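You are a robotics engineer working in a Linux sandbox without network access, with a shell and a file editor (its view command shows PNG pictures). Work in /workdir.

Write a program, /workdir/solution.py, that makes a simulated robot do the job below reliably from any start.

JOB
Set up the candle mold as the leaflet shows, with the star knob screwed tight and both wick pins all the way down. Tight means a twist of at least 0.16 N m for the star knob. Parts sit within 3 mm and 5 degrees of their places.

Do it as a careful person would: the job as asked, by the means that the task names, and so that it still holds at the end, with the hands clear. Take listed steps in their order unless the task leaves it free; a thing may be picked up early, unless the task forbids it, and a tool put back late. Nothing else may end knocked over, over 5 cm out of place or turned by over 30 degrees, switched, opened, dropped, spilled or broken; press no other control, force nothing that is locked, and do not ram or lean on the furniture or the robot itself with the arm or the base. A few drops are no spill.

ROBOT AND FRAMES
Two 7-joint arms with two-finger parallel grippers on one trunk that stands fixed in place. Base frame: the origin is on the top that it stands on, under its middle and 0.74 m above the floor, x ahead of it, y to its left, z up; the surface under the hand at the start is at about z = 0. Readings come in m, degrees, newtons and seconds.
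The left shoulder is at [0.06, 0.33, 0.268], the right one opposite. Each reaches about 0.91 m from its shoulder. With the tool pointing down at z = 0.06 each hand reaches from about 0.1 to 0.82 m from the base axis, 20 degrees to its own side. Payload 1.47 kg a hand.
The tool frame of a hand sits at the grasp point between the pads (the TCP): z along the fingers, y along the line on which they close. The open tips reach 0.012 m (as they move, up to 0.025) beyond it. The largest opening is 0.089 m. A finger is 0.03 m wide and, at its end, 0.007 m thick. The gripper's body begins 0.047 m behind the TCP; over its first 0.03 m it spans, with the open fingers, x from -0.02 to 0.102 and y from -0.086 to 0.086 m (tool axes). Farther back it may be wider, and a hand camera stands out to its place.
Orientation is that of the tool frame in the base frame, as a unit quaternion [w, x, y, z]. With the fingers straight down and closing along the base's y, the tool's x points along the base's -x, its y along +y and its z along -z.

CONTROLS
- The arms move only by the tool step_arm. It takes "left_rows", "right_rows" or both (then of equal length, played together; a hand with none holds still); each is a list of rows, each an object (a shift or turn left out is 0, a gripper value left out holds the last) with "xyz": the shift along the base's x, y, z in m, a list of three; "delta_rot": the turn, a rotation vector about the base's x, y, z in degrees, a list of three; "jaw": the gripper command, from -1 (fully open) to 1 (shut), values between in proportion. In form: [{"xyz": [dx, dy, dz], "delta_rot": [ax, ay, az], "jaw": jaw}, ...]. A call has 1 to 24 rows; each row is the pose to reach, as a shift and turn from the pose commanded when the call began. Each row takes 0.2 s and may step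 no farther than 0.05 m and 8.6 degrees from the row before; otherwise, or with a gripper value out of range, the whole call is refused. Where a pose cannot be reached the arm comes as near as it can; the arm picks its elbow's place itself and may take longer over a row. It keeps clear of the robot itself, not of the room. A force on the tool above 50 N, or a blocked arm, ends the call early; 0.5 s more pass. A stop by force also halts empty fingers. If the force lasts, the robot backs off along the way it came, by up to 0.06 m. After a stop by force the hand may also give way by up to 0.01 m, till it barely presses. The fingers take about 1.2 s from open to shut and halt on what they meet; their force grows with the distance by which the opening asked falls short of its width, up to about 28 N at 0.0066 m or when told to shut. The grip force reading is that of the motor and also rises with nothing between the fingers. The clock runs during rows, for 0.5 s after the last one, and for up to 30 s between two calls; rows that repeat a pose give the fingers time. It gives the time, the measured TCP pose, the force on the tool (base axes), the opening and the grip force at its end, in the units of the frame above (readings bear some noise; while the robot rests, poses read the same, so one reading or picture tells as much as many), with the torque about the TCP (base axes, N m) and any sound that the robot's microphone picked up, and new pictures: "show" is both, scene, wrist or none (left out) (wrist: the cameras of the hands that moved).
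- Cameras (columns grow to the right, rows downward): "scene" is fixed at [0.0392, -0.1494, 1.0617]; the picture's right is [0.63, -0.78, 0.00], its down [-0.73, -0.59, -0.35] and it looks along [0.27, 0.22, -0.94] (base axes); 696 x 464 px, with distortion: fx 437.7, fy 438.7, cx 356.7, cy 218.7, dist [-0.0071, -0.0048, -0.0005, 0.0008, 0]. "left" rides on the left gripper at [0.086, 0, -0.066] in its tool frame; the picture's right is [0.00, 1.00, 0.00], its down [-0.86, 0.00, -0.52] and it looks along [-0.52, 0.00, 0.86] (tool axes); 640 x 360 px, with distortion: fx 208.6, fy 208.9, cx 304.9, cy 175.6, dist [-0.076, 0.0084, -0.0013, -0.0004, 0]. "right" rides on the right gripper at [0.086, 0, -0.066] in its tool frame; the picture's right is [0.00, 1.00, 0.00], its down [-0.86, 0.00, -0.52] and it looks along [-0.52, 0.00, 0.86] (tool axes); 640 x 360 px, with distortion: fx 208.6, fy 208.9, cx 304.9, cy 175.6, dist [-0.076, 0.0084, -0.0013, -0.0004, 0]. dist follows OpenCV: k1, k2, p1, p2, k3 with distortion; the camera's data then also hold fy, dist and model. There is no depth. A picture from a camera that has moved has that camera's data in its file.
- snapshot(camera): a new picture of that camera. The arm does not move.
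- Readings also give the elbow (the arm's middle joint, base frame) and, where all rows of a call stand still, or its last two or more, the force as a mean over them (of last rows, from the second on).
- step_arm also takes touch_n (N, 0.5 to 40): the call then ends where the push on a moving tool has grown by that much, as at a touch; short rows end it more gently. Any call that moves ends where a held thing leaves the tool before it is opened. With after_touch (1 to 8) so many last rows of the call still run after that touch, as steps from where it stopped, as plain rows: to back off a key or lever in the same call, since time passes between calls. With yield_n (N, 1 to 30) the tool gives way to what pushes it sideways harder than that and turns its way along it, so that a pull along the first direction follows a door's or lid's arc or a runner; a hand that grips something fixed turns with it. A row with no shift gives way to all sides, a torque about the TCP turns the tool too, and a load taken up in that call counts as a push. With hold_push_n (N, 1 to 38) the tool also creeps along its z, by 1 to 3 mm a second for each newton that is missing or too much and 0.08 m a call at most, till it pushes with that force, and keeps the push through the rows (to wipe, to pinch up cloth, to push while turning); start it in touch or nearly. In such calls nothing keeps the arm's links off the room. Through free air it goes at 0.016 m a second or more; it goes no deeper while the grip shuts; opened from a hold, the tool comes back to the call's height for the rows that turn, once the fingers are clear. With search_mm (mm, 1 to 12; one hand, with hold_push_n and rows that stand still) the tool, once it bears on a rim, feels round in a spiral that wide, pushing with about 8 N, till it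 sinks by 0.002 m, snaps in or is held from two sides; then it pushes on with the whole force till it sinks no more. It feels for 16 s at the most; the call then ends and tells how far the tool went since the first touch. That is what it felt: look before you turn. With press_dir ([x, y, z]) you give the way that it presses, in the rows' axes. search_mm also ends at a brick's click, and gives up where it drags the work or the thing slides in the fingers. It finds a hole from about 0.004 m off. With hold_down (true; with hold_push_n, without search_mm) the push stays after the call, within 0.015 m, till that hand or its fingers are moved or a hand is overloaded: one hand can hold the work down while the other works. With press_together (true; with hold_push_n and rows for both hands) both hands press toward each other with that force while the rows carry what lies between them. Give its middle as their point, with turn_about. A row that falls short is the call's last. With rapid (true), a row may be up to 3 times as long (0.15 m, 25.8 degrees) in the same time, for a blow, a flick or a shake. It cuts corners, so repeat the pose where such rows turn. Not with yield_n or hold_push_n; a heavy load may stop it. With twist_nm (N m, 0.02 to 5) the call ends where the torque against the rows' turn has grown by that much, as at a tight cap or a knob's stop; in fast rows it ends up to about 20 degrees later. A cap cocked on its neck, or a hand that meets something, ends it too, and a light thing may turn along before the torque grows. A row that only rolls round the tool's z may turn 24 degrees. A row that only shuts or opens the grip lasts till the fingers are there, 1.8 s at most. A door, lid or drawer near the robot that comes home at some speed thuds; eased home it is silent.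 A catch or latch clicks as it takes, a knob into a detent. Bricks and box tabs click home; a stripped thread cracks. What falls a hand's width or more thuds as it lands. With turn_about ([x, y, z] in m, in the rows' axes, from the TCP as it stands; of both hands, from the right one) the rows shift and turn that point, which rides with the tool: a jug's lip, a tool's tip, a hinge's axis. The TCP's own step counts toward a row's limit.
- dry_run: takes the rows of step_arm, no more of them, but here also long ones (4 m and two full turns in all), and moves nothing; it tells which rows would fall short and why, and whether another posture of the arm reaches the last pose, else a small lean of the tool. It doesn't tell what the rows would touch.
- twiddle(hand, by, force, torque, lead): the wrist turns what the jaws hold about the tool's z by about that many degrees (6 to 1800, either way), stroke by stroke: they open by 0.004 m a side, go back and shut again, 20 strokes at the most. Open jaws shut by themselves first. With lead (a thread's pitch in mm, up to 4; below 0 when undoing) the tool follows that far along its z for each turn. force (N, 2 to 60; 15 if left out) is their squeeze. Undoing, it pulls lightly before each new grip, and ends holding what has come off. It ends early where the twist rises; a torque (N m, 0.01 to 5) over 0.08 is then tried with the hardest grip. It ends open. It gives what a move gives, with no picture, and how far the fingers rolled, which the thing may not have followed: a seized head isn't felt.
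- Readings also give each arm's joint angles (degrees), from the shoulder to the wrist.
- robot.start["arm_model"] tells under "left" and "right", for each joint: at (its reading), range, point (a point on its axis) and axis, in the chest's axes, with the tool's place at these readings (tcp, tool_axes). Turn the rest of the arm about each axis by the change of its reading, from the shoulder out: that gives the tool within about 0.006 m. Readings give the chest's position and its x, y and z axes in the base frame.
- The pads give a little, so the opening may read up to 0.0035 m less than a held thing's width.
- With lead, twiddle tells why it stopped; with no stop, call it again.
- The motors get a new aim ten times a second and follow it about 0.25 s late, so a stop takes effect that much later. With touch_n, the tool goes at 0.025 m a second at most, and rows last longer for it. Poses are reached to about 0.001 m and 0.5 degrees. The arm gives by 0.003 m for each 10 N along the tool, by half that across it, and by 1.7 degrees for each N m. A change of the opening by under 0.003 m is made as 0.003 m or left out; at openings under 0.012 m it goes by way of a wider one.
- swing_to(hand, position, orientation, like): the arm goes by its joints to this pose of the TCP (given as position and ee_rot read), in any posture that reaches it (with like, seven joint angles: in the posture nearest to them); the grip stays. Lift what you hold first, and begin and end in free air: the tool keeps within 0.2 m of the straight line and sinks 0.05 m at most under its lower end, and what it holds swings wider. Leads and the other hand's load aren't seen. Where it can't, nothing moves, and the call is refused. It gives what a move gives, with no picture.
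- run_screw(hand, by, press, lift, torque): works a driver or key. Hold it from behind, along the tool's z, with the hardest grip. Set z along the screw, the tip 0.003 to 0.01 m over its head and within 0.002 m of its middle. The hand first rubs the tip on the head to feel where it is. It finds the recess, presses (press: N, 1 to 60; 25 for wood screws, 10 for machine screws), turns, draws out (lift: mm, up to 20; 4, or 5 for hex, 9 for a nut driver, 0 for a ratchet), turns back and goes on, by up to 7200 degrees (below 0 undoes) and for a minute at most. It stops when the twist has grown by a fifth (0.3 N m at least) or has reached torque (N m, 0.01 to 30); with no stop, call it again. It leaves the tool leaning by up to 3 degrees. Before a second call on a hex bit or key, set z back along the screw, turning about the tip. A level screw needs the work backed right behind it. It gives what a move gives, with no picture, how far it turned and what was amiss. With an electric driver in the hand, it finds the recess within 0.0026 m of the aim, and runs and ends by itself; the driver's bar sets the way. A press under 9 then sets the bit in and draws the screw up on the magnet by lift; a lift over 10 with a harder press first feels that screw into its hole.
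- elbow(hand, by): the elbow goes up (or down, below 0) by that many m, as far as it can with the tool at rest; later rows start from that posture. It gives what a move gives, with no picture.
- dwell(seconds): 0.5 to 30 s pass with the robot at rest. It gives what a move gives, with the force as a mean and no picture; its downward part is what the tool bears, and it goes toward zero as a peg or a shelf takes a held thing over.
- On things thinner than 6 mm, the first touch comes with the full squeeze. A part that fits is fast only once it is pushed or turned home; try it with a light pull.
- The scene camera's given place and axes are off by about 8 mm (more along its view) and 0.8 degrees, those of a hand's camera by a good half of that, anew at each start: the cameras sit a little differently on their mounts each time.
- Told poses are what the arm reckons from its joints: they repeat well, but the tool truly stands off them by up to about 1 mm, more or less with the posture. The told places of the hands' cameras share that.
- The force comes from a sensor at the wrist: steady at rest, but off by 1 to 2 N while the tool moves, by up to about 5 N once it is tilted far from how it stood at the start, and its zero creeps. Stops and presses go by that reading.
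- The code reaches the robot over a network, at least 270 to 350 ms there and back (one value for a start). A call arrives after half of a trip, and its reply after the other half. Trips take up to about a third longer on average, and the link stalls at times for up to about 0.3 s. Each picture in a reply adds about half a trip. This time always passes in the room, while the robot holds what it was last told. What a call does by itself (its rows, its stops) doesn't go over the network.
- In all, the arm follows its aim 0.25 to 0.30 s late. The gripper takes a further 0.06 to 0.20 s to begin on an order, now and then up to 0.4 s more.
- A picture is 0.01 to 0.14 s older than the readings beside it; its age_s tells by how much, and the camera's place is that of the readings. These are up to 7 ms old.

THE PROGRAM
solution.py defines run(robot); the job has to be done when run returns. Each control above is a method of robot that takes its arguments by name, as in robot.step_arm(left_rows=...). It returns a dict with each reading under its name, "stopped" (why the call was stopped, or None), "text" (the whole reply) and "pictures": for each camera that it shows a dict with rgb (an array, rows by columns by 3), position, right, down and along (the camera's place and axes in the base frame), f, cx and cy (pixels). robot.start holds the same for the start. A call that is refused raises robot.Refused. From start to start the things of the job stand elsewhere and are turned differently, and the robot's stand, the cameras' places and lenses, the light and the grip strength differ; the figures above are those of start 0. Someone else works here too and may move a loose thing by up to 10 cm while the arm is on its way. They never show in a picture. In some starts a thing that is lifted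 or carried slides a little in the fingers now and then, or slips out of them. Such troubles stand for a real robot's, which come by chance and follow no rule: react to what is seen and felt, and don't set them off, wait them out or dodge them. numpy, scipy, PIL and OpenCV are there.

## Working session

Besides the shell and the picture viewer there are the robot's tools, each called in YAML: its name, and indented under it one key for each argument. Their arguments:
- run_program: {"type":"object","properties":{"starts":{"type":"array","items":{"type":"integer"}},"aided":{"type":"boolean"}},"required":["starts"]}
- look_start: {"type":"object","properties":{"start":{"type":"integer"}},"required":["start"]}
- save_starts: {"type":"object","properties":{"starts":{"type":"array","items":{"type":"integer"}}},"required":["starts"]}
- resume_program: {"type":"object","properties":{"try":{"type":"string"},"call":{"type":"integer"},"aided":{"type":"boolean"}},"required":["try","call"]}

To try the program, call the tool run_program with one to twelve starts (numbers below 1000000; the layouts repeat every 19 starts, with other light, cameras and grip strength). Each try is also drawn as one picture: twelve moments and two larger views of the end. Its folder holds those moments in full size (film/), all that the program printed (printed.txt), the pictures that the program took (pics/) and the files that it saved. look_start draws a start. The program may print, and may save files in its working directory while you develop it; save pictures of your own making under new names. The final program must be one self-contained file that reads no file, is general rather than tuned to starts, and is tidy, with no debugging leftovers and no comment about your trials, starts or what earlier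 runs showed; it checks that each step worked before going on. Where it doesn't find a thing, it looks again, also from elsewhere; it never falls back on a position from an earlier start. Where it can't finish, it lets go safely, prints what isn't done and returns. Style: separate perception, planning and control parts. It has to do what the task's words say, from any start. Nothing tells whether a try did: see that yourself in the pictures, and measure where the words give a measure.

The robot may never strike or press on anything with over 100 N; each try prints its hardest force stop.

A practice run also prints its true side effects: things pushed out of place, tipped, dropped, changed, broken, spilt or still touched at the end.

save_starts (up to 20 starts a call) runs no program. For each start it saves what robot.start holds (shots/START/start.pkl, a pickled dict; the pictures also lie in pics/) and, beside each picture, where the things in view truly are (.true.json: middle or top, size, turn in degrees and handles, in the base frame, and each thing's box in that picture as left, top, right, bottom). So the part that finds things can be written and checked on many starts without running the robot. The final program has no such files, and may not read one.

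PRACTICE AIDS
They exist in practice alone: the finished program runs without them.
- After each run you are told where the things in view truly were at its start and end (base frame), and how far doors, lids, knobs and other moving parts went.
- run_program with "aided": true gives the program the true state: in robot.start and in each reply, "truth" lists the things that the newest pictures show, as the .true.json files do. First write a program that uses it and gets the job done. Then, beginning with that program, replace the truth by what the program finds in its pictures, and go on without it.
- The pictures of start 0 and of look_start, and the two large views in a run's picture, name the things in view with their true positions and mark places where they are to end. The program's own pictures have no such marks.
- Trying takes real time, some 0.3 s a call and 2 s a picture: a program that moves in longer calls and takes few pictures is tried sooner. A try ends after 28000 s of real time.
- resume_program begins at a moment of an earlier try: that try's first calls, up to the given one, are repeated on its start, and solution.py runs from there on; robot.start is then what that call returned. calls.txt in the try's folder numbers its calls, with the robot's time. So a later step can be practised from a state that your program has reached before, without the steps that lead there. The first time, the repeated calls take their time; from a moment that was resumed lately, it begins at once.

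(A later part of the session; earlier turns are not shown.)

```bash
cd /workdir/dev; cat src/30_planning.py
```

```text
# ======================================================================================================
# Planning
# ======================================================================================================

UPPER_ARM = np.array([0.0525, 0.0, 0.293])
FOREARM = np.array([-0.0775, 0.0, 0.3425])
WRIST_TO_TCP = np.array([-0.076, 0.0, 0.247])
TOOL_FLIP = np.diag([-1.0, -1.0, 1.0])
LEAST_ELBOW_BEND = 33.0
FAR = 0.03
ARM_ROOM = box(1.1, 1.3, 0, 0.75, x=0.35)


def rot(axis, radians):
    return spin(axis, np.degrees(radians))[..., :3, :3]


def hand_balls(opening):
    """Balls (centres in the tool frame, radii with their safety margins) that cover the hand."""
    pad, tip = opening / 2, tip_reach(opening)
    swing = np.arcsin((pad - 0.009) / 0.055) + np.radians(27)
    pivot = np.array([0, 0.035, -0.091])
    knuckle = pivot + 0.049 * np.array([0, np.sin(swing), np.cos(swing)])
    across = np.linspace(-0.0145, 0.0145, 7)
    finger = [(lattice(across, (pad + 0.0005, pad + 0.0065), (tip - 0.0005, tip - 0.006)), 0.002),
              (lattice(across, (pad + 0.0005, pad + 0.0125), tip - np.array([0.013, 0.021, 0.029])), 0.003),
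              (lattice((-0.009, 0, 0.009), (pad + 0.009,), tip - np.array([0.038, 0.048])), 0.012),
              (np.linspace([0, pad + 0.011, tip - 0.046], knuckle, 5), 0.013),
              (np.linspace(knuckle, pivot, 4)[1:3], 0.013)]
    body = [(lattice((-0.008, 0.008), np.linspace(-0.04, 0.04, 7), (-0.059, -0.075)), 0.017),
            (lattice((-0.005, 0.005), np.linspace(-0.03, 0.03, 5), (-0.097,)), 0.027),
            (lattice((0,), (-0.018, 0, 0.018), (-0.122, -0.145)), 0.041),
            (lattice((-0.045, -0.034), (-0.008, 0.008), (-0.092, -0.106, -0.12)), 0.017),
            (np.linspace([0.035, 0, -0.122], [0.08, 0, -0.092], 6), 0.012),
            (lattice((0.085, 0.101), (-0.007, 0.007), (-0.069, -0.087)), 0.021)]
    groups = finger + [(centres * (1, -1, 1), radius) for centres, radius in finger] + body
    return (np.vstack([centres for centres, _ in groups]),
            np.concatenate([np.full(len(centres), radius) for centres, radius in groups]))


class Arm:
    """Kinematics of one arm; joint angles are in degrees, as the robot reads them."""

    LINK_RADII = np.repeat([0.075, 0.070, 0.064, 0.058], [5, 3, 4, 4])

    def __init__(self, side, start):
        model = start["arm_model"][side]
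        self.side = side
        self.shoulder = np.array(model["point"][0]) + start["chest position"]
        self.signs = np.where(np.arange(7) % 2, 1.0, np.sign(model["axis"][0][2]))
        self.low, self.high = np.array(model["range"]).T + [[6.0], [-6.0]]
        self.low[3] = LEAST_ELBOW_BEND

    def column(self, radius):
        """The fixed part of the arm, under its shoulder."""
        return drum(radius, 0, 0.33).at(shift(*self.shoulder[:2]))

    def room_to_roll(self, joints):
        """How far the last joint can still turn the tool clockwise about its z."""
        last = np.asarray(joints)[..., 6]
        return self.high[6] - last if self.signs[6] > 0 else last - self.low[6]

    def _chain(self, joints):
        angles = np.radians(np.asarray(joints) * self.signs)
        turns = list(itertools.accumulate((rot("zy"[i % 2], angles[..., i]) for i in range(7)), np.matmul))
        elbow = self.shoulder + turns[2] @ UPPER_ARM
        wrist = elbow + turns[3] @ FOREARM
        return turns, elbow, wrist, wrist + turns[5] @ WRIST_TO_TCP

    def tool(self, joints):
        turns, _, _, tcp = self._chain(joints)
        pose = np.zeros(tcp.shape[:-1] + (4, 4)) + np.eye(4)
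        pose[..., :3, :3], pose[..., :3, 3] = turns[6] @ TOOL_FLIP, tcp
        return pose

    def link_balls(self, joints):
        """Centres of balls (with LINK_RADII) along the upper arm, the forearm and the wrist."""
        turns, elbow, wrist, tcp = self._chain(joints)
        forearm = elbow + turns[3] @ (FOREARM * (1, 0, 0.3))
        neck = wrist + turns[5] @ (WRIST_TO_TCP * (1, 0, 0))
        flange = tcp - 0.17 * turns[6][..., 2]
        spans = [(self.shoulder + 0 * elbow, elbow, np.linspace(0, 1, 5)), (elbow, forearm, [0.5]),
                 (forearm, wrist, np.linspace(0, 1, 6)), (wrist, neck, [0.5]), (neck, flange, [0, 0.5, 1])]
        return np.stack([a + (b - a) * t for a, b, ts in spans for t in ts], -2)

    def within_limits(self, joints):
        return ((joints > self.low) & (joints < self.high)).all(-1)

    def postures(self, pose):
        """All joint angles, in steps of the last joint, that give this tool pose."""
        last = np.radians(np.arange(-168.0, 169.0, 1.5))
        hand = pose[:3, :3] @ TOOL_FLIP @ rot("z", -last)
        to_wrist = pose[:3, 3] - hand @ WRIST_TO_TCP - self.shoulder
        upper, fore = np.linalg.norm(UPPER_ARM), np.linalg.norm(FOREARM)
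        cosine = ((to_wrist ** 2).sum(1) - upper ** 2 - fore ** 2) / (2 * upper * fore)
        bend = (np.arccos(np.clip(cosine, -1, 1)) + np.arctan2(UPPER_ARM[0], UPPER_ARM[2])
                - np.arctan2(FOREARM[0], FOREARM[2]))
        span = UPPER_ARM + rot("y", bend) @ FOREARM
        lean = np.arctan2(span[:, 0], span[:, 2])
        line, hinge = unit(to_wrist), hand[:, :, 1]
        along = (hinge * line).sum(1)
        across = hinge - along[:, None] * line
        swivel = -along / (np.tan(bend - lean) * np.linalg.norm(across, axis=1) + 1e-12)
        valid = (np.abs(cosine) < 1) & (np.abs(swivel) < 1)
        swivel, across, found = np.clip(swivel, -1, 1)[:, None], unit(across), []
        for turn, flip in itertools.product((1, -1), repeat=2):
            out = swivel * across + turn * np.sqrt(1 - swivel ** 2) * np.cross(line, across)
            arm = np.stack([out, np.cross(line, out), line], -1) @ rot("y", -lean)
            rest = np.swapaxes(arm @ rot("y", bend), 1, 2) @ hand
            angles = [np.arctan2(flip * arm[:, 1, 2], flip * arm[:, 0, 2]),
                      flip * np.arccos(np.clip(arm[:, 2, 2], -1, 1)),
                      np.arctan2(flip * arm[:, 2, 1], -flip * arm[:, 2, 0]), bend,
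                      np.arctan2(-rest[:, 0, 1], rest[:, 1, 1]), np.arctan2(-rest[:, 2, 0], rest[:, 2, 2]), last]
            joints = np.degrees(np.stack(angles, 1)) * self.signs
            found.append(joints[valid & self.within_limits(joints)])
        return np.vstack(found)

    def strain(self, joints):
        """How awkward postures are: 0 for an upright elbow and joints far from their ends."""
        room = np.minimum(joints - self.low, self.high - joints)
        return ((joints[..., 2] / 70) ** 2 + (joints[..., 4] / 110) ** 2 + (joints[..., 0] / 200) ** 2
                + 2.0 * (joints[..., 5] < -5) + (np.maximum(0, 1 - room / 25) ** 2).sum(-1))

    def follow(self, joints, poses):
        """The joint path of least motion along straight lines through poses, or None if there is none."""
        joints = np.array(joints, float)
        path, last = [joints], self.tool(joints)
        for corner in poses:
            for goal in between(last, corner, 0.012, 5.0):
                for _ in range(2):
                    turns, elbow, wrist, tcp = self._chain(joints)
                    axes = np.array([turns[i][:, 2 - i % 2] for i in range(7)]) * self.signs[:, None]
                    pivots = np.array([self.shoulder] * 3 + [elbow, wrist, wrist, tcp])
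                    jacobian = np.vstack([np.cross(axes, tcp - pivots).T, axes.T])
                    way, turn = difference(frame(turns[6] @ TOOL_FLIP, tcp), goal)
                    step = np.linalg.lstsq(jacobian, np.r_[way, np.radians(turn)], rcond=None)[0]
                    joints = joints + np.degrees(step)
                if np.abs(joints - path[-1]).max() > 14 or not self.within_limits(joints):
                    return None
                path.append(joints)
            last = corner


class Space:
    """What one arm has to keep clear of: the table, the things on it and the rest of the robot."""

    def __init__(self, arm, solids, other_arm, other_joints):
        self.arm = arm
        self.solids = solids + MAST + [other_arm.column(0.09)]
        self.column = arm.column(0.09)
        hand, radii = hand_balls(FULL_OPENING)
        self.other = np.vstack([other_arm.link_balls(other_joints), carry(other_arm.tool(other_joints), hand[::3])])
        self.other_radii = np.r_[Arm.LINK_RADII, radii[::3]] + 0.06

    def gaps(self, centres, radii, solids):
        """For each set of balls, its least gap (up to FAR) to the table, the other arm and each solid."""
        flat, sizes = centres.reshape(-1, 3), np.tile(radii, len(centres))
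        low, high = flat.min(0) - radii.max() - FAR, flat.max(0) + radii.max() + FAR
        gaps = np.full((len(solids) + 2, len(flat)), FAR)
        gaps[0] = np.minimum(flat[:, 2] - sizes, FAR)
        near = ((self.other + self.other_radii[:, None] > low) & (self.other - self.other_radii[:, None] < high)).all(1)
        if near.any():
            gaps[1] = np.minimum((cdist(flat, self.other[near]) - self.other_radii[near]).min(1) - sizes, FAR)
        for row, solid in zip(gaps[2:], solids):
            middle, extent = solid.pose[:3, 3], np.abs(solid.pose[:3, :3]) @ solid.half
            if (middle + extent > low).all() and (middle - extent < high).all():
                close = np.flatnonzero(np.abs(flat[:, 2] - middle[2]) - sizes < extent[2] + FAR)
                row[close] = np.minimum(solid.distance(flat[close]) - sizes[close], FAR)
        return gaps.reshape(len(gaps), len(centres), -1).min(2).T

    def hand_gaps(self, poses, opening):
        centres, radii = hand_balls(opening)
        return self.gaps(carry(np.asarray(poses), centres), radii, self.solids + [self.column])

    def load_gaps(self, poses, load):
        """Gaps of a held part, whose pose is given in the tool frame."""
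        points = np.vstack([solid.surface() for solid in load.solids()])
        return self.gaps(carry(np.asarray(poses), points), np.full(len(points), 0.003), self.solids + [self.column])

    def link_gaps(self, path):
        balls, radii = self.arm.link_balls(path), Arm.LINK_RADII
        hand, sizes = hand_balls(FULL_OPENING)
        hand = carry(self.arm.tool(path), hand[::5])
        own = np.linalg.norm(hand[:, :, None] - balls[:, None, :4], axis=-1) - sizes[::5, None] - radii[:4]
        return np.min([self.gaps(balls[:, 1:], radii[1:], self.solids).min(1), own.min((1, 2)),
                       (self.column.distance(balls[:, 9:]) - radii[9:]).min(1) + 0.03], 0)

    def path_gaps(self, path, opening, load=None):
        poses = self.arm.tool(path)
        gaps = np.minimum(self.link_gaps(path), self.hand_gaps(poses, opening).min(1))
        return gaps if load is None else np.minimum(gaps, self.load_gaps(poses, load).min(1))


class Route:
    """A search for swings, straight lines in joint space, from one posture to another."""

    def __init__(self, space, start, goal, opening, load, barred):
        self.space, self.arm, self.opening, self.load, self.barred = space, space.arm, opening, load, barred
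        self.ends = np.array([start, goal], float)
        self.end_places = self.arm.tool(self.ends)[:, :3, 3]
        self.end_gaps = space.path_gaps(self.ends, opening, load)

    def is_clear(self, start, end):
        """Whether a swing is allowed and free, with more room away from the route's ends than at them."""
        if any(np.allclose((start, end), leg, atol=3) for leg in self.barred):
            return False
        path = np.linspace(start, end, int(np.abs(end - start).max() / 3) + 3)
        tcp = self.arm.tool(path)[:, :3, 3]
        chord = unit(tcp[-1] - tcp[0])
        along = np.clip((tcp - tcp[0]) @ chord, 0, np.linalg.norm(tcp[-1] - tcp[0]))
        if (np.linalg.norm(tcp - tcp[0] - along[:, None] * chord, axis=1).max() > 0.16
                or tcp[:, 2].min() < min(tcp[0, 2], tcp[-1, 2]) - 0.03):
            return False
        needed = np.minimum((self.end_gaps - 0.002 + 0.1 * cdist(tcp, self.end_places)).min(1), 0.02)
        return bool((self.space.path_gaps(path, self.opening, self.load) >= needed).all())

    def low_stops(self):
        """Postures a little over the ends and the straight line between them, or beside that line."""
        for share, rise, outward in itertools.product((0, 0.25, 0.5, 0.75, 1), (0.025, 0.06), (0.0, 0.08)):
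            seed, place = ((1 - share) * start + share * end for start, end in (self.ends, self.end_places))
            place = place + rise * UP + outward * unit(place * (1, 1, 0))
            path = self.arm.follow(seed, [frame(self.arm.tool(seed)[:3, :3], place)])
            if path is not None:
                yield path[-1]

    def high_stops(self):
        """Postures high over each end, and upright ones between the ends."""
        for seed, rise, inward in itertools.product(self.ends, (0.06, 0.14, 0.24), (0.0, 0.1, 0.2)):
            pose = self.arm.tool(seed)
            home = unit((self.arm.shoulder - pose[:3, 3]) * (1, 1, 0))
            path = self.arm.follow(seed, [moved(pose, rise * UP + inward * home)])
            if path is not None:
                yield path[-1]
        for blend, back in itertools.product(np.linspace(*self.ends, 5), (-10.0, -35.0)):
            joints = np.array([blend[0] + blend[2], back, 0.0, 85.0 - back, 0.0, 95.0, blend[6]])
            if self.arm.within_limits(joints):
                yield joints

    def random_stops(self):
        """The postures along a way that is found by growing a tree from each end; none if the trees don't meet."""
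        random, trees = np.random.default_rng(len(self.barred)), [[[end]] for end in self.ends]

        def extend(tree, target):
            trail = min(tree, key=lambda trail: np.linalg.norm(trail[-1] - target))
            while (gap := np.abs(target - trail[-1]).max()) > 0.01:
                joints = trail[-1] + (target - trail[-1]) * min(1, 30 / gap)
                if ARM_ROOM.distance(self.arm.link_balls(joints)).max() > 0 or not self.is_clear(trail[-1], joints):
                    break
                trail = trail + [joints]
                tree.append(trail)
            return trail

        for turn in range(200):
            aim = self.ends[0] + random.random() * (self.ends[1] - self.ends[0]) + random.normal(0, 20 + turn / 4, 7)
            trail = extend(trees[turn % 2], np.clip(aim, self.arm.low, self.arm.high))
            other = extend(trees[1 - turn % 2], trail[-1])
            if np.allclose(other[-1], trail[-1], atol=0.02):
                return trail[1:] + other[1:-1]
        return []

    def shortest(self, stops):
        """The postures after the start on the shortest free way by these stops, or None."""
        nodes, queue, reached = [*self.ends, *stops], [(0.0, 0, ())], set()
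        while queue:
            cost, node, trail = heapq.heappop(queue)
            if node in reached or trail and not self.is_clear(nodes[trail[-1]], nodes[node]):
                continue
            if node == 1:
                return [nodes[i] for i in trail[1:] + (1,)]
            reached.add(node)
            for other in set(range(len(nodes))) - reached:
                step, ahead, behind = (np.abs(nodes[a] - nodes[b]).max()
                                       for a, b in ((node, other), (other, 1), (node, 1)))
                heapq.heappush(queue, (cost + step + ahead - behind + 50 * (other != 1), other, trail + (node,)))
        return None

    def find(self):
        """The first free way among ever more roundabout ones; a load is kept low if it can be."""
        choices = [list] + [self.low_stops] * bool(self.load) + [self.high_stops, self.random_stops]
        return next(filter(None, (self.shortest(stops()) for stops in choices)), None)
```

```bash
cd /workdir/dev; cat src/20_perception.py
```

```text
# ======================================================================================================
# Perception
# ======================================================================================================

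MAT_COLOUR = np.array([0.62, 1.0, 0.955], np.float32)
MOUNT_DOUBT = spread(0.005, 0.6)
PROBE_STEP = 0.5
TIP_OVERHANG = 0.6


def paint_match(paint, colours):
    """How well colours, scaled so that the mat has MAT_COLOUR, match a paint or "not" a paint: from 0 to 1."""
    if paint.startswith("not "):
        return 1 - paint_match(paint[4:], colours)
    red, green, blue = np.moveaxis(colours, -1, 0)
    top = np.maximum(np.maximum(red, green), blue) + 0.08
    cool, warm = (green - red) / top, (green - blue) / top
    if paint == "mat":
        return ramp(cool, 0.12, 0.26) * ramp(warm, -0.2, -0.1)
    if paint == "red":
        return ramp(cool, -0.25, -0.45) * ramp(warm, 0.25, 0.15)
    if paint == "yellow":
        return ramp(warm, 0.2, 0.35) * ramp(cool, -0.45, -0.3)
    if paint == "blue":
        return ramp(warm, -0.1, -0.22) * ramp(cool, 0.1, 0.2)
    if paint == "pale":
        return ramp(top, 1.1, 1.4) * ramp(cool, 0.22, 0.12) * ramp(warm - cool, 0.2, 0.1)
    if paint == "slate":
        bluish = ramp(warm - cool, 0.03, -0.05) * ramp(top, 1.6, 1.3) * ramp(warm, -0.3, -0.2)
        black = np.maximum(ramp(top, 0.55, 0.4) * ramp(warm - cool, 0.2, 0.1), ramp(top, 0.36, 0.26))
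        return ramp(cool, 0.26, 0.18) * np.maximum(bluish, black)
    if paint == "dark":
        return ramp(top, 0.9, 0.6) * ramp(cool, 0.26, 0.18)
    raise ValueError(paint)


@dataclass(eq=False)
class Mount:
    """A hand camera's given place in the tool frame, and the correction of its pose with the doubt about that."""
    place: np.ndarray
    pose: np.ndarray = field(default_factory=frame)
    doubt: np.ndarray = field(default_factory=MOUNT_DOUBT.copy)


class View:
    """One picture of a hand's camera."""

    def __init__(self, picture, mount, tool, opening):
        self.mount = mount
        self.given = frame(np.array([picture[axis] for axis in ("right", "down", "along")]).T, carry(tool, mount.place))
        self.focal = np.array([picture["f"], picture.get("fy", picture["f"])])
        self.centre = np.array([picture["cx"], picture["cy"]])
        self.lens = picture.get("dist", [0.0] * 5)
        self.hand = [solid.at(tool) for solid in hand_solids(opening)]
        self.rgb = np.ascontiguousarray(picture["rgb"])
        sparse = self.rgb[::4, ::4].reshape(-1, 3).astype(np.float32)
        green = sparse[:, 1]
        mat = (green - sparse[:, 0] > 0.2 * (green + 10)) & (np.abs(green - sparse[:, 2]) < 0.25 * green)
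        self.gain = MAT_COLOUR / np.median(sparse[mat], 0) if mat.mean() > 0.02 else np.float32(1 / 110)

    @property
    def camera(self):
        return self.given @ self.mount.pose

    def pixels(self, points):
        local = carry(invert(self.camera), points)
        x, y = np.clip(local[..., :2] / np.maximum(local[..., 2:], 1e-4), -4, 4).T
        k1, k2, p1, p2, k3 = self.lens
        square = x * x + y * y
        scale = 1 + square * (k1 + square * (k2 + square * k3))
        return np.stack([x * scale + 2 * p1 * x * y + p2 * (square + 2 * x * x),
                         y * scale + 2 * p2 * x * y + p1 * (square + 2 * y * y)]).T * self.focal + self.centre

    def sees(self, points, solids):
        """Which points lie in the picture and are hidden neither by the hand nor by the solids."""
        pixels, eye = self.pixels(points), self.camera[:3, 3]
        seen = ((pixels > 3) & (pixels < np.array(self.rgb.shape[1::-1]) - 4)).all(1)
        if seen.any():
            sight = unit(points[seen].mean(0) - eye)
            width = np.arccos(np.clip((unit(points[seen] - eye) @ sight).min(), -1, 1))
            for solid in self.hand + solids:
                away, size = solid.pose[:3, 3] - eye, np.linalg.norm(solid.half)
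                distance = np.linalg.norm(away)
                if size > distance or np.arccos(away @ sight / distance) < width + np.arcsin(size / distance):
                    seen[seen] = ~solid.blocks(eye, points[seen])
        return seen

    def colours(self, pixels):
        """The scaled colours at a two-dimensional array of pixels."""
        return cv2.remap(self.rgb, pixels.astype(np.float32), None, cv2.INTER_LINEAR,
                         borderMode=cv2.BORDER_REPLICATE) * self.gain


def walk_round(corners, flat, spacing):
    """Evenly spaced places on a closed line: as points in space, their directions and points in the picture."""
    lengths = np.linalg.norm(np.roll(flat, -1, 0) - flat, axis=1) + 1e-9
    ends = np.cumsum(lengths)
    count = int(np.clip(ends[-1] / spacing, 8, 240))
    places = (np.arange(count) + 0.5) * ends[-1] / count
    side = np.searchsorted(ends, places)
    share = ((ends[side] - places) / lengths[side])[:, None]
    ahead = (side + 1) % len(corners)
    return (share * corners[side] + (1 - share) * corners[ahead], unit(corners[ahead] - corners[side]),
            share * flat[side] + (1 - share) * flat[ahead])


def contour(view, kind, pose):
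    """The edges that a part shows: points, their directions, points on their inner side, and their paints."""
    to_camera, pixel = invert(view.camera), 1 / view.focal[0]
    hulls, edges = [], []

    def flatten(points):
        local = carry(to_camera, points)
        return local[:, :2] / np.maximum(local[:, 2:], 0.005)

    for paint, lump in LUMPS[kind]:
        points = carry(pose, lump)
        flat = flatten(points)
        hull = cv2.convexHull(np.float32(flat * 1000), returnPoints=False)[:, 0]
        hulls.append((paint, points[hull], flat[hull]))
    for paint, corners, flat in hulls:
        points, directions, places = walk_round(corners, flat, 2.5 * pixel)
        outer = np.ones(len(points), bool)
        for _, _, other in hulls:
            if other is not flat:
                outward = unit(np.roll(other, -1, 0) - other)[:, ::-1] * (1, -1)
                outer &= (places @ outward.T - (other * outward).sum(1)).max(1) > 0.5 * pixel
        edges.append((points[outer], directions[outer], 0 * points[outer] + corners.mean(0), [paint] * outer.sum()))
    for rim, face, side in RIMS.get(kind, []):
        corners = carry(pose, rim)
        if face * pose[:3, 2] @ unit(view.camera[:3, 3] - corners.mean(0)) > 0.2:
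            points, directions, _ = walk_round(corners, flatten(corners), 2.5 * pixel)
            inner = points + 0.001 * side * np.cross(pose[:3, 2], directions)
            edges.append((points, directions, inner, ["rim"] * len(points)))
    return [np.concatenate(column) for column in zip(*edges)]


def find_edges(view, kind, pose, solids, reach):
    """Looks for a part's edges within reach (pixels) of where its pose puts them.

    Returns the edge points, how each moves across its edge in the picture (pixels per m), how far off it
    was found, and how sure that is.
    """
    points, directions, inner, paints = contour(view, kind, pose)
    seen = view.sees(points, solids)
    if kind == "knob":  # Its edges do not show against the fingers, which are as dark.
        seen &= view.sees(points + 0.04 * unit(points - view.camera[:3, 3]), [])
    if seen.sum() < 4:
        return np.zeros((0, 3)), np.zeros((0, 3)), np.zeros(0), np.zeros(0)
    points, directions, inner, paints = points[seen], directions[seen], inner[seen], paints[seen]
    pixels = view.pixels(points)
    slopes = np.stack([view.pixels(points + 1e-5 * axis) - pixels for axis in np.eye(3)], -1) / 1e-5
    along = unit(np.einsum("nij,nj->ni", slopes, directions))
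    normals = along[:, ::-1] * (1, -1)
    normals *= np.sign(np.einsum("ni,nij,nj->n", normals, slopes, points - inner))[:, None]
    steps = np.arange(-reach - 2, reach + 2.01, PROBE_STEP)
    probes = pixels[:, None] + steps[:, None] * normals[:, None]
    profile = sum(view.colours(probes + beside * along[:, None]) for beside in (-0.7, 0, 0.7)) / 3
    change = profile[:, 5:-3] - profile[:, 3:-5]
    inside, outside, steps = profile[:, :-8], profile[:, 8:], steps[4:-4]
    strength = np.linalg.norm(change, axis=2)
    sure = 0.6 * ramp(strength, 0.04, 0.2)
    for paint in set(paints) - {"metal"}:
        rows = paints == paint
        if paint == "rim":
            strength[rows] = np.maximum(-change[rows].sum(2) / np.sqrt(3), 0)
            sure[rows] = ramp(strength[rows], 0.04, 0.3)
        else:
            sure[rows] = np.max([paint_match(option, inside[rows]) * (1 - paint_match(option, outside[rows]))
                                 for option in paint.split(" or ")], 0)
        if paint == "slate":  # Its dark sides take on the hue of what they mirror.
            light_in, light_out = inside[rows].max(2), outside[rows].max(2)
            sure[rows] = np.maximum(sure[rows], 0.7 * ramp(light_in, 0.6, 0.45) * ramp(light_out - light_in, 0.1, 0.3))
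    peaks = (strength[:, 1:-1] >= strength[:, :-2]) & (strength[:, 1:-1] >= strength[:, 2:])
    merit = peaks * (np.sqrt(strength) * sure * np.exp(-0.7 * (steps / reach) ** 2))[:, 1:-1]
    rows, best = np.arange(len(points)), merit.argmax(1) + 1
    before, peak, after = (strength[rows, best + i] for i in (-1, 0, 1))
    offsets = steps[best] + PROBE_STEP * np.clip(0.5 * (after - before) / (2 * peak - before - after + 1e-6), -1, 1)
    return points, np.einsum("ni,nij->nj", normals, slopes), offsets, sure[rows, best] * (merit.max(1) > 0)


def stripes(view, thing, solids):
    """How strongly narrow stripes cross the faces of a thing that should be plain, as a share of their brightness."""
    strongest = 0.0
    for line, normal in PLAIN.get(thing.kind, []):
        points = carry(thing.pose, line)
        facing = unit(view.camera[:3, 3] - points) @ thing.pose[:3, :3] @ normal > 0.5
        light = view.colours(view.pixels(points)[None])[0].sum(1) + 0.1
        contrast = np.abs(light / median_filter(light, 15) - 1)
        strongest = max(strongest, (contrast * minimum_filter(facing & view.sees(points, solids), 11)).max())
    return strongest


def fit(things, views, others, reaches, mounts=()):
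    """Moves the things (and corrects the given camera mounts) till their edges match the views.

    Each pose starts from its doubt and ends with a smaller one. Returns for each thing the share of its edges
    that were confirmed, and how many edges it should show.
    """
    unknowns = list(things) + list(mounts)
    slot = {item: np.arange(6) + 6 * i for i, item in enumerate(unknowns)}
    prior = block_diag(*[np.linalg.inv(item.doubt) for item in unknowns])
    total = np.zeros(len(prior))
    for reach in reaches:
        blocks = []
        pivots = {item: item.middle if item in things else np.zeros(3) for item in unknowns}
        members = [(thing, kind, pose, [solid.at(pose) for solid in SOLIDS[kind]])
                   for thing in list(things) + [other for other in others if other not in things]
                   for kind, pose in thing.members()]
        for view, (thing, kind, pose, own) in itertools.product(views, members):
            if thing in things:
                solids = [solid for member in members if member[3] is not own for solid in member[3]]
                points, slopes, offsets, sure = find_edges(view, kind, pose, solids, reach)
                jacobian, columns = np.hstack([slopes, np.cross(points - pivots[thing], slopes)]), slot[thing]
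                if view.mount in mounts:
                    axes, eye = view.given[:3, :3], view.given[:3, 3]
                    jacobian = np.hstack([jacobian, -slopes @ axes, -np.cross(points - eye, slopes) @ axes])
                    columns = np.r_[columns, slot[view.mount]]
                blocks.append((thing, columns, jacobian, offsets, sure))
        step = np.zeros(len(prior))
        for scale in np.array([0.6, 0.4, 0.25, 0.25]) * reach:
            normal, pull = prior.copy(), -prior @ total
            for _, columns, jacobian, offsets, sure in blocks:
                weights = sure / (1 + ((offsets - jacobian @ step[columns]) / max(scale, 0.6)) ** 2) ** 2
                # Blur makes all edges of a part seem a little too far out or in; that share is left aside.
                weighted = jacobian.T * weights
                weighted -= np.outer(weighted.sum(1), weights) / (weights.sum() + 12)
                normal[np.ix_(columns, columns)] += weighted @ jacobian
                pull[columns] += weighted @ offsets
            step = np.linalg.solve(normal, pull)
        total += step
        for item in unknowns:
            item.pose = nudged(item.pose, step[slot[item]], pivots[item])
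    doubt, confirmed, shown = np.linalg.inv(normal), dict.fromkeys(things, 0.0), dict.fromkeys(things, 0)
    for item in unknowns:
        item.doubt = doubt[np.ix_(slot[item], slot[item])]
    for thing, columns, jacobian, offsets, sure in blocks:
        confirmed[thing] += sure @ np.exp(-(offsets - jacobian @ step[columns]) ** 2 / 2)
        shown[thing] += len(sure)
    return [(confirmed[thing] / max(shown[thing], 1), shown[thing]) for thing in things]


def swivel_to_tip(view, pose, hinge):
    """A held pin's pose, turned about its head round the hinge till its tip is where the view shows it.

    The camera looks along the plane of that swivel, so only the end of the shaft tells of it.
    """
    head = carry(pose, (0, 0, HEAD_BOTTOM + 0.01))
    hinge = hinge * np.sign(np.cross(hinge, pose[:3, 2]) @ (head - view.camera[:3, 3]))
    poses = np.array([nudged(pose, np.r_[0, 0, 0, angle * hinge], head)
                      for angle in np.radians(np.arange(-14, 14, 0.1))])
    tips = view.pixels(poses[:, :3, 3])
    along, middle = unit(tips[-1] - tips[0]), tips[len(tips) // 2]
    places = (tips - middle) @ along
    steps = np.arange(places[0] - 12, places[-1] + 5, 0.25)
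    beside = np.array([-3.5, 0, 3.5])[:, None, None] * along[::-1] * (1, -1)
    left, centre, right = view.colours(middle + steps[:, None] * along + beside)
    ridge = np.minimum(np.linalg.norm(centre - left, axis=1), np.linalg.norm(centre - right, axis=1))
    level = np.convolve(ridge, np.ones(8) / 8, "same")
    before = np.min([np.interp(places - back, steps, level) for back in range(2, 11)], 0)
    fall = before / (np.interp(places + 2.5, steps, level) + 0.1)
    if fall.max() < 2:
        return pose
    rough = places[fall > 0.8 * fall.max()].mean()
    near = np.abs(steps - rough) < 3
    inner, outer = np.interp(rough + np.array([-3, 3]), steps, level)
    end = steps[near][0] + 0.25 * ramp(ridge[near], outer, inner).sum()
    return poses[np.abs(places + TIP_OVERHANG - end).argmin()]
```

```bash
cd /workdir; grep -H "report knob" runs/0[12]*/log.txt | sed 's/runs\///' | awk '{print}' | tail -60; cat dev/ed.py; ls runs | tail -20
```

```text
011_start1/log.txt:report knob 0.73 [0.7, 0.2, -0.1] 0.2
011_start11/log.txt:report knob 0.47 [0.1, 0.0, -0.1] 0.2
011_start14/log.txt:report knob 0.56 [0.9, 0.5, -0.1] 0.3
012_start19/log.txt:report knob 0.83 [0.1, 0.1, -0.3] 0.2
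012_start21/log.txt:report knob 0.93 [0.3, -0.1, -0.1] 0.1
012_start22/log.txt:report knob 0.89 [0.1, -0.1, 0.1] 0.1
012_start24/log.txt:report knob 0.89 [0.3, -0.1, -0.3] 0.2
012_start26/log.txt:report knob 0.73 [0.6, 0.1, -0.4] 0.1
012_start27/log.txt:report knob 0.82 [0.4, 0.0, -0.0] 0.0
012_start29/log.txt:report knob 0.84 [0.5, 0.2, -0.4] 0.2
012_start32/log.txt:report knob 0.26 [-1.8, 1.8, 0.0] 0.2
012_start35/log.txt:report knob 0.95 [0.3, 0.1, 0.1] 0.1
012_start37/log.txt:report knob 0.82 [0.3, -0.3, -0.3] 0.4
017_start40/log.txt:report knob 0.81 [0.2, -0.3, -0.2] 0.1
017_start41/log.txt:report knob 0.91 [0.5, -0.2, -0.0] 0.2
017_start42/log.txt:report knob 0.72 [0.8, -0.1, -0.4] 0.2
017_start43/log.txt:report knob 0.85 [0.1, 0.2, 0.0] 0.1
017_start45/log.txt:report knob 0.9 [0.1, -0.3, -0.1] 0.1
017_start46/log.txt:report knob 0.85 [0.1, -0.0, 0.1] 0.0
017_start47/log.txt:report knob 0.87 [0.6, -0.1, -0.1] 0.1
017_start51/log.txt:report knob 0.75 [0.1, -0.2, -0.4] 0.3
021_start52/log.txt:report knob 0.85 [0.6, 0.0, -0.2] 0.1
021_start53/log.txt:report knob 0.84 [0.5, 0.1, -0.1] 0.3
021_start54/log.txt:report knob 0.9 [0.5, 0.6, 0.0] 0.2
021_start55/log.txt:report knob 0.78 [0.3, -0.0, 0.0] 0.1
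021_start56/log.txt:report knob 0.85 [0.4, 0.2, -0.1] 0.0
021_start57/log.txt:report knob 0.92 [0.2, 0.3, 0.1] 0.4
021_start58/log.txt:report knob 0.79 [-0.0, -0.0, -0.3] 0.2
021_start59/log.txt:report knob 0.82 [0.1, -0.5, -0.3] 0.3
021_start60/log.txt:report knob 0.91 [0.3, -0.0, -0.0] 0.2
021_start61/log.txt:report knob 0.87 [0.4, -0.1, -0.1] 0.3
021_start62/log.txt:report knob 0.9 [0.2, -0.1, -0.1] 0.2
021_start63/log.txt:report knob 0.77 [-0.0, 0.1, -0.2] 0.2
def sub(p,*pairs):
    p='/workdir/dev/'+p; s=open(p).read()
    for a,b in pairs:
        assert s.count(a)==1,(p,a,s.count(a)); s=s.replace(a,b)
    open(p,'w').write(s)
017_start45
017_start46
017_start47
017_start48
017_start49
017_start51
019_start48
020_start6
021_start52
021_start53
021_start54
021_start55
021_start56
021_start57
021_start58
021_start59
021_start60
021_start61
021_start62
021_start63
```

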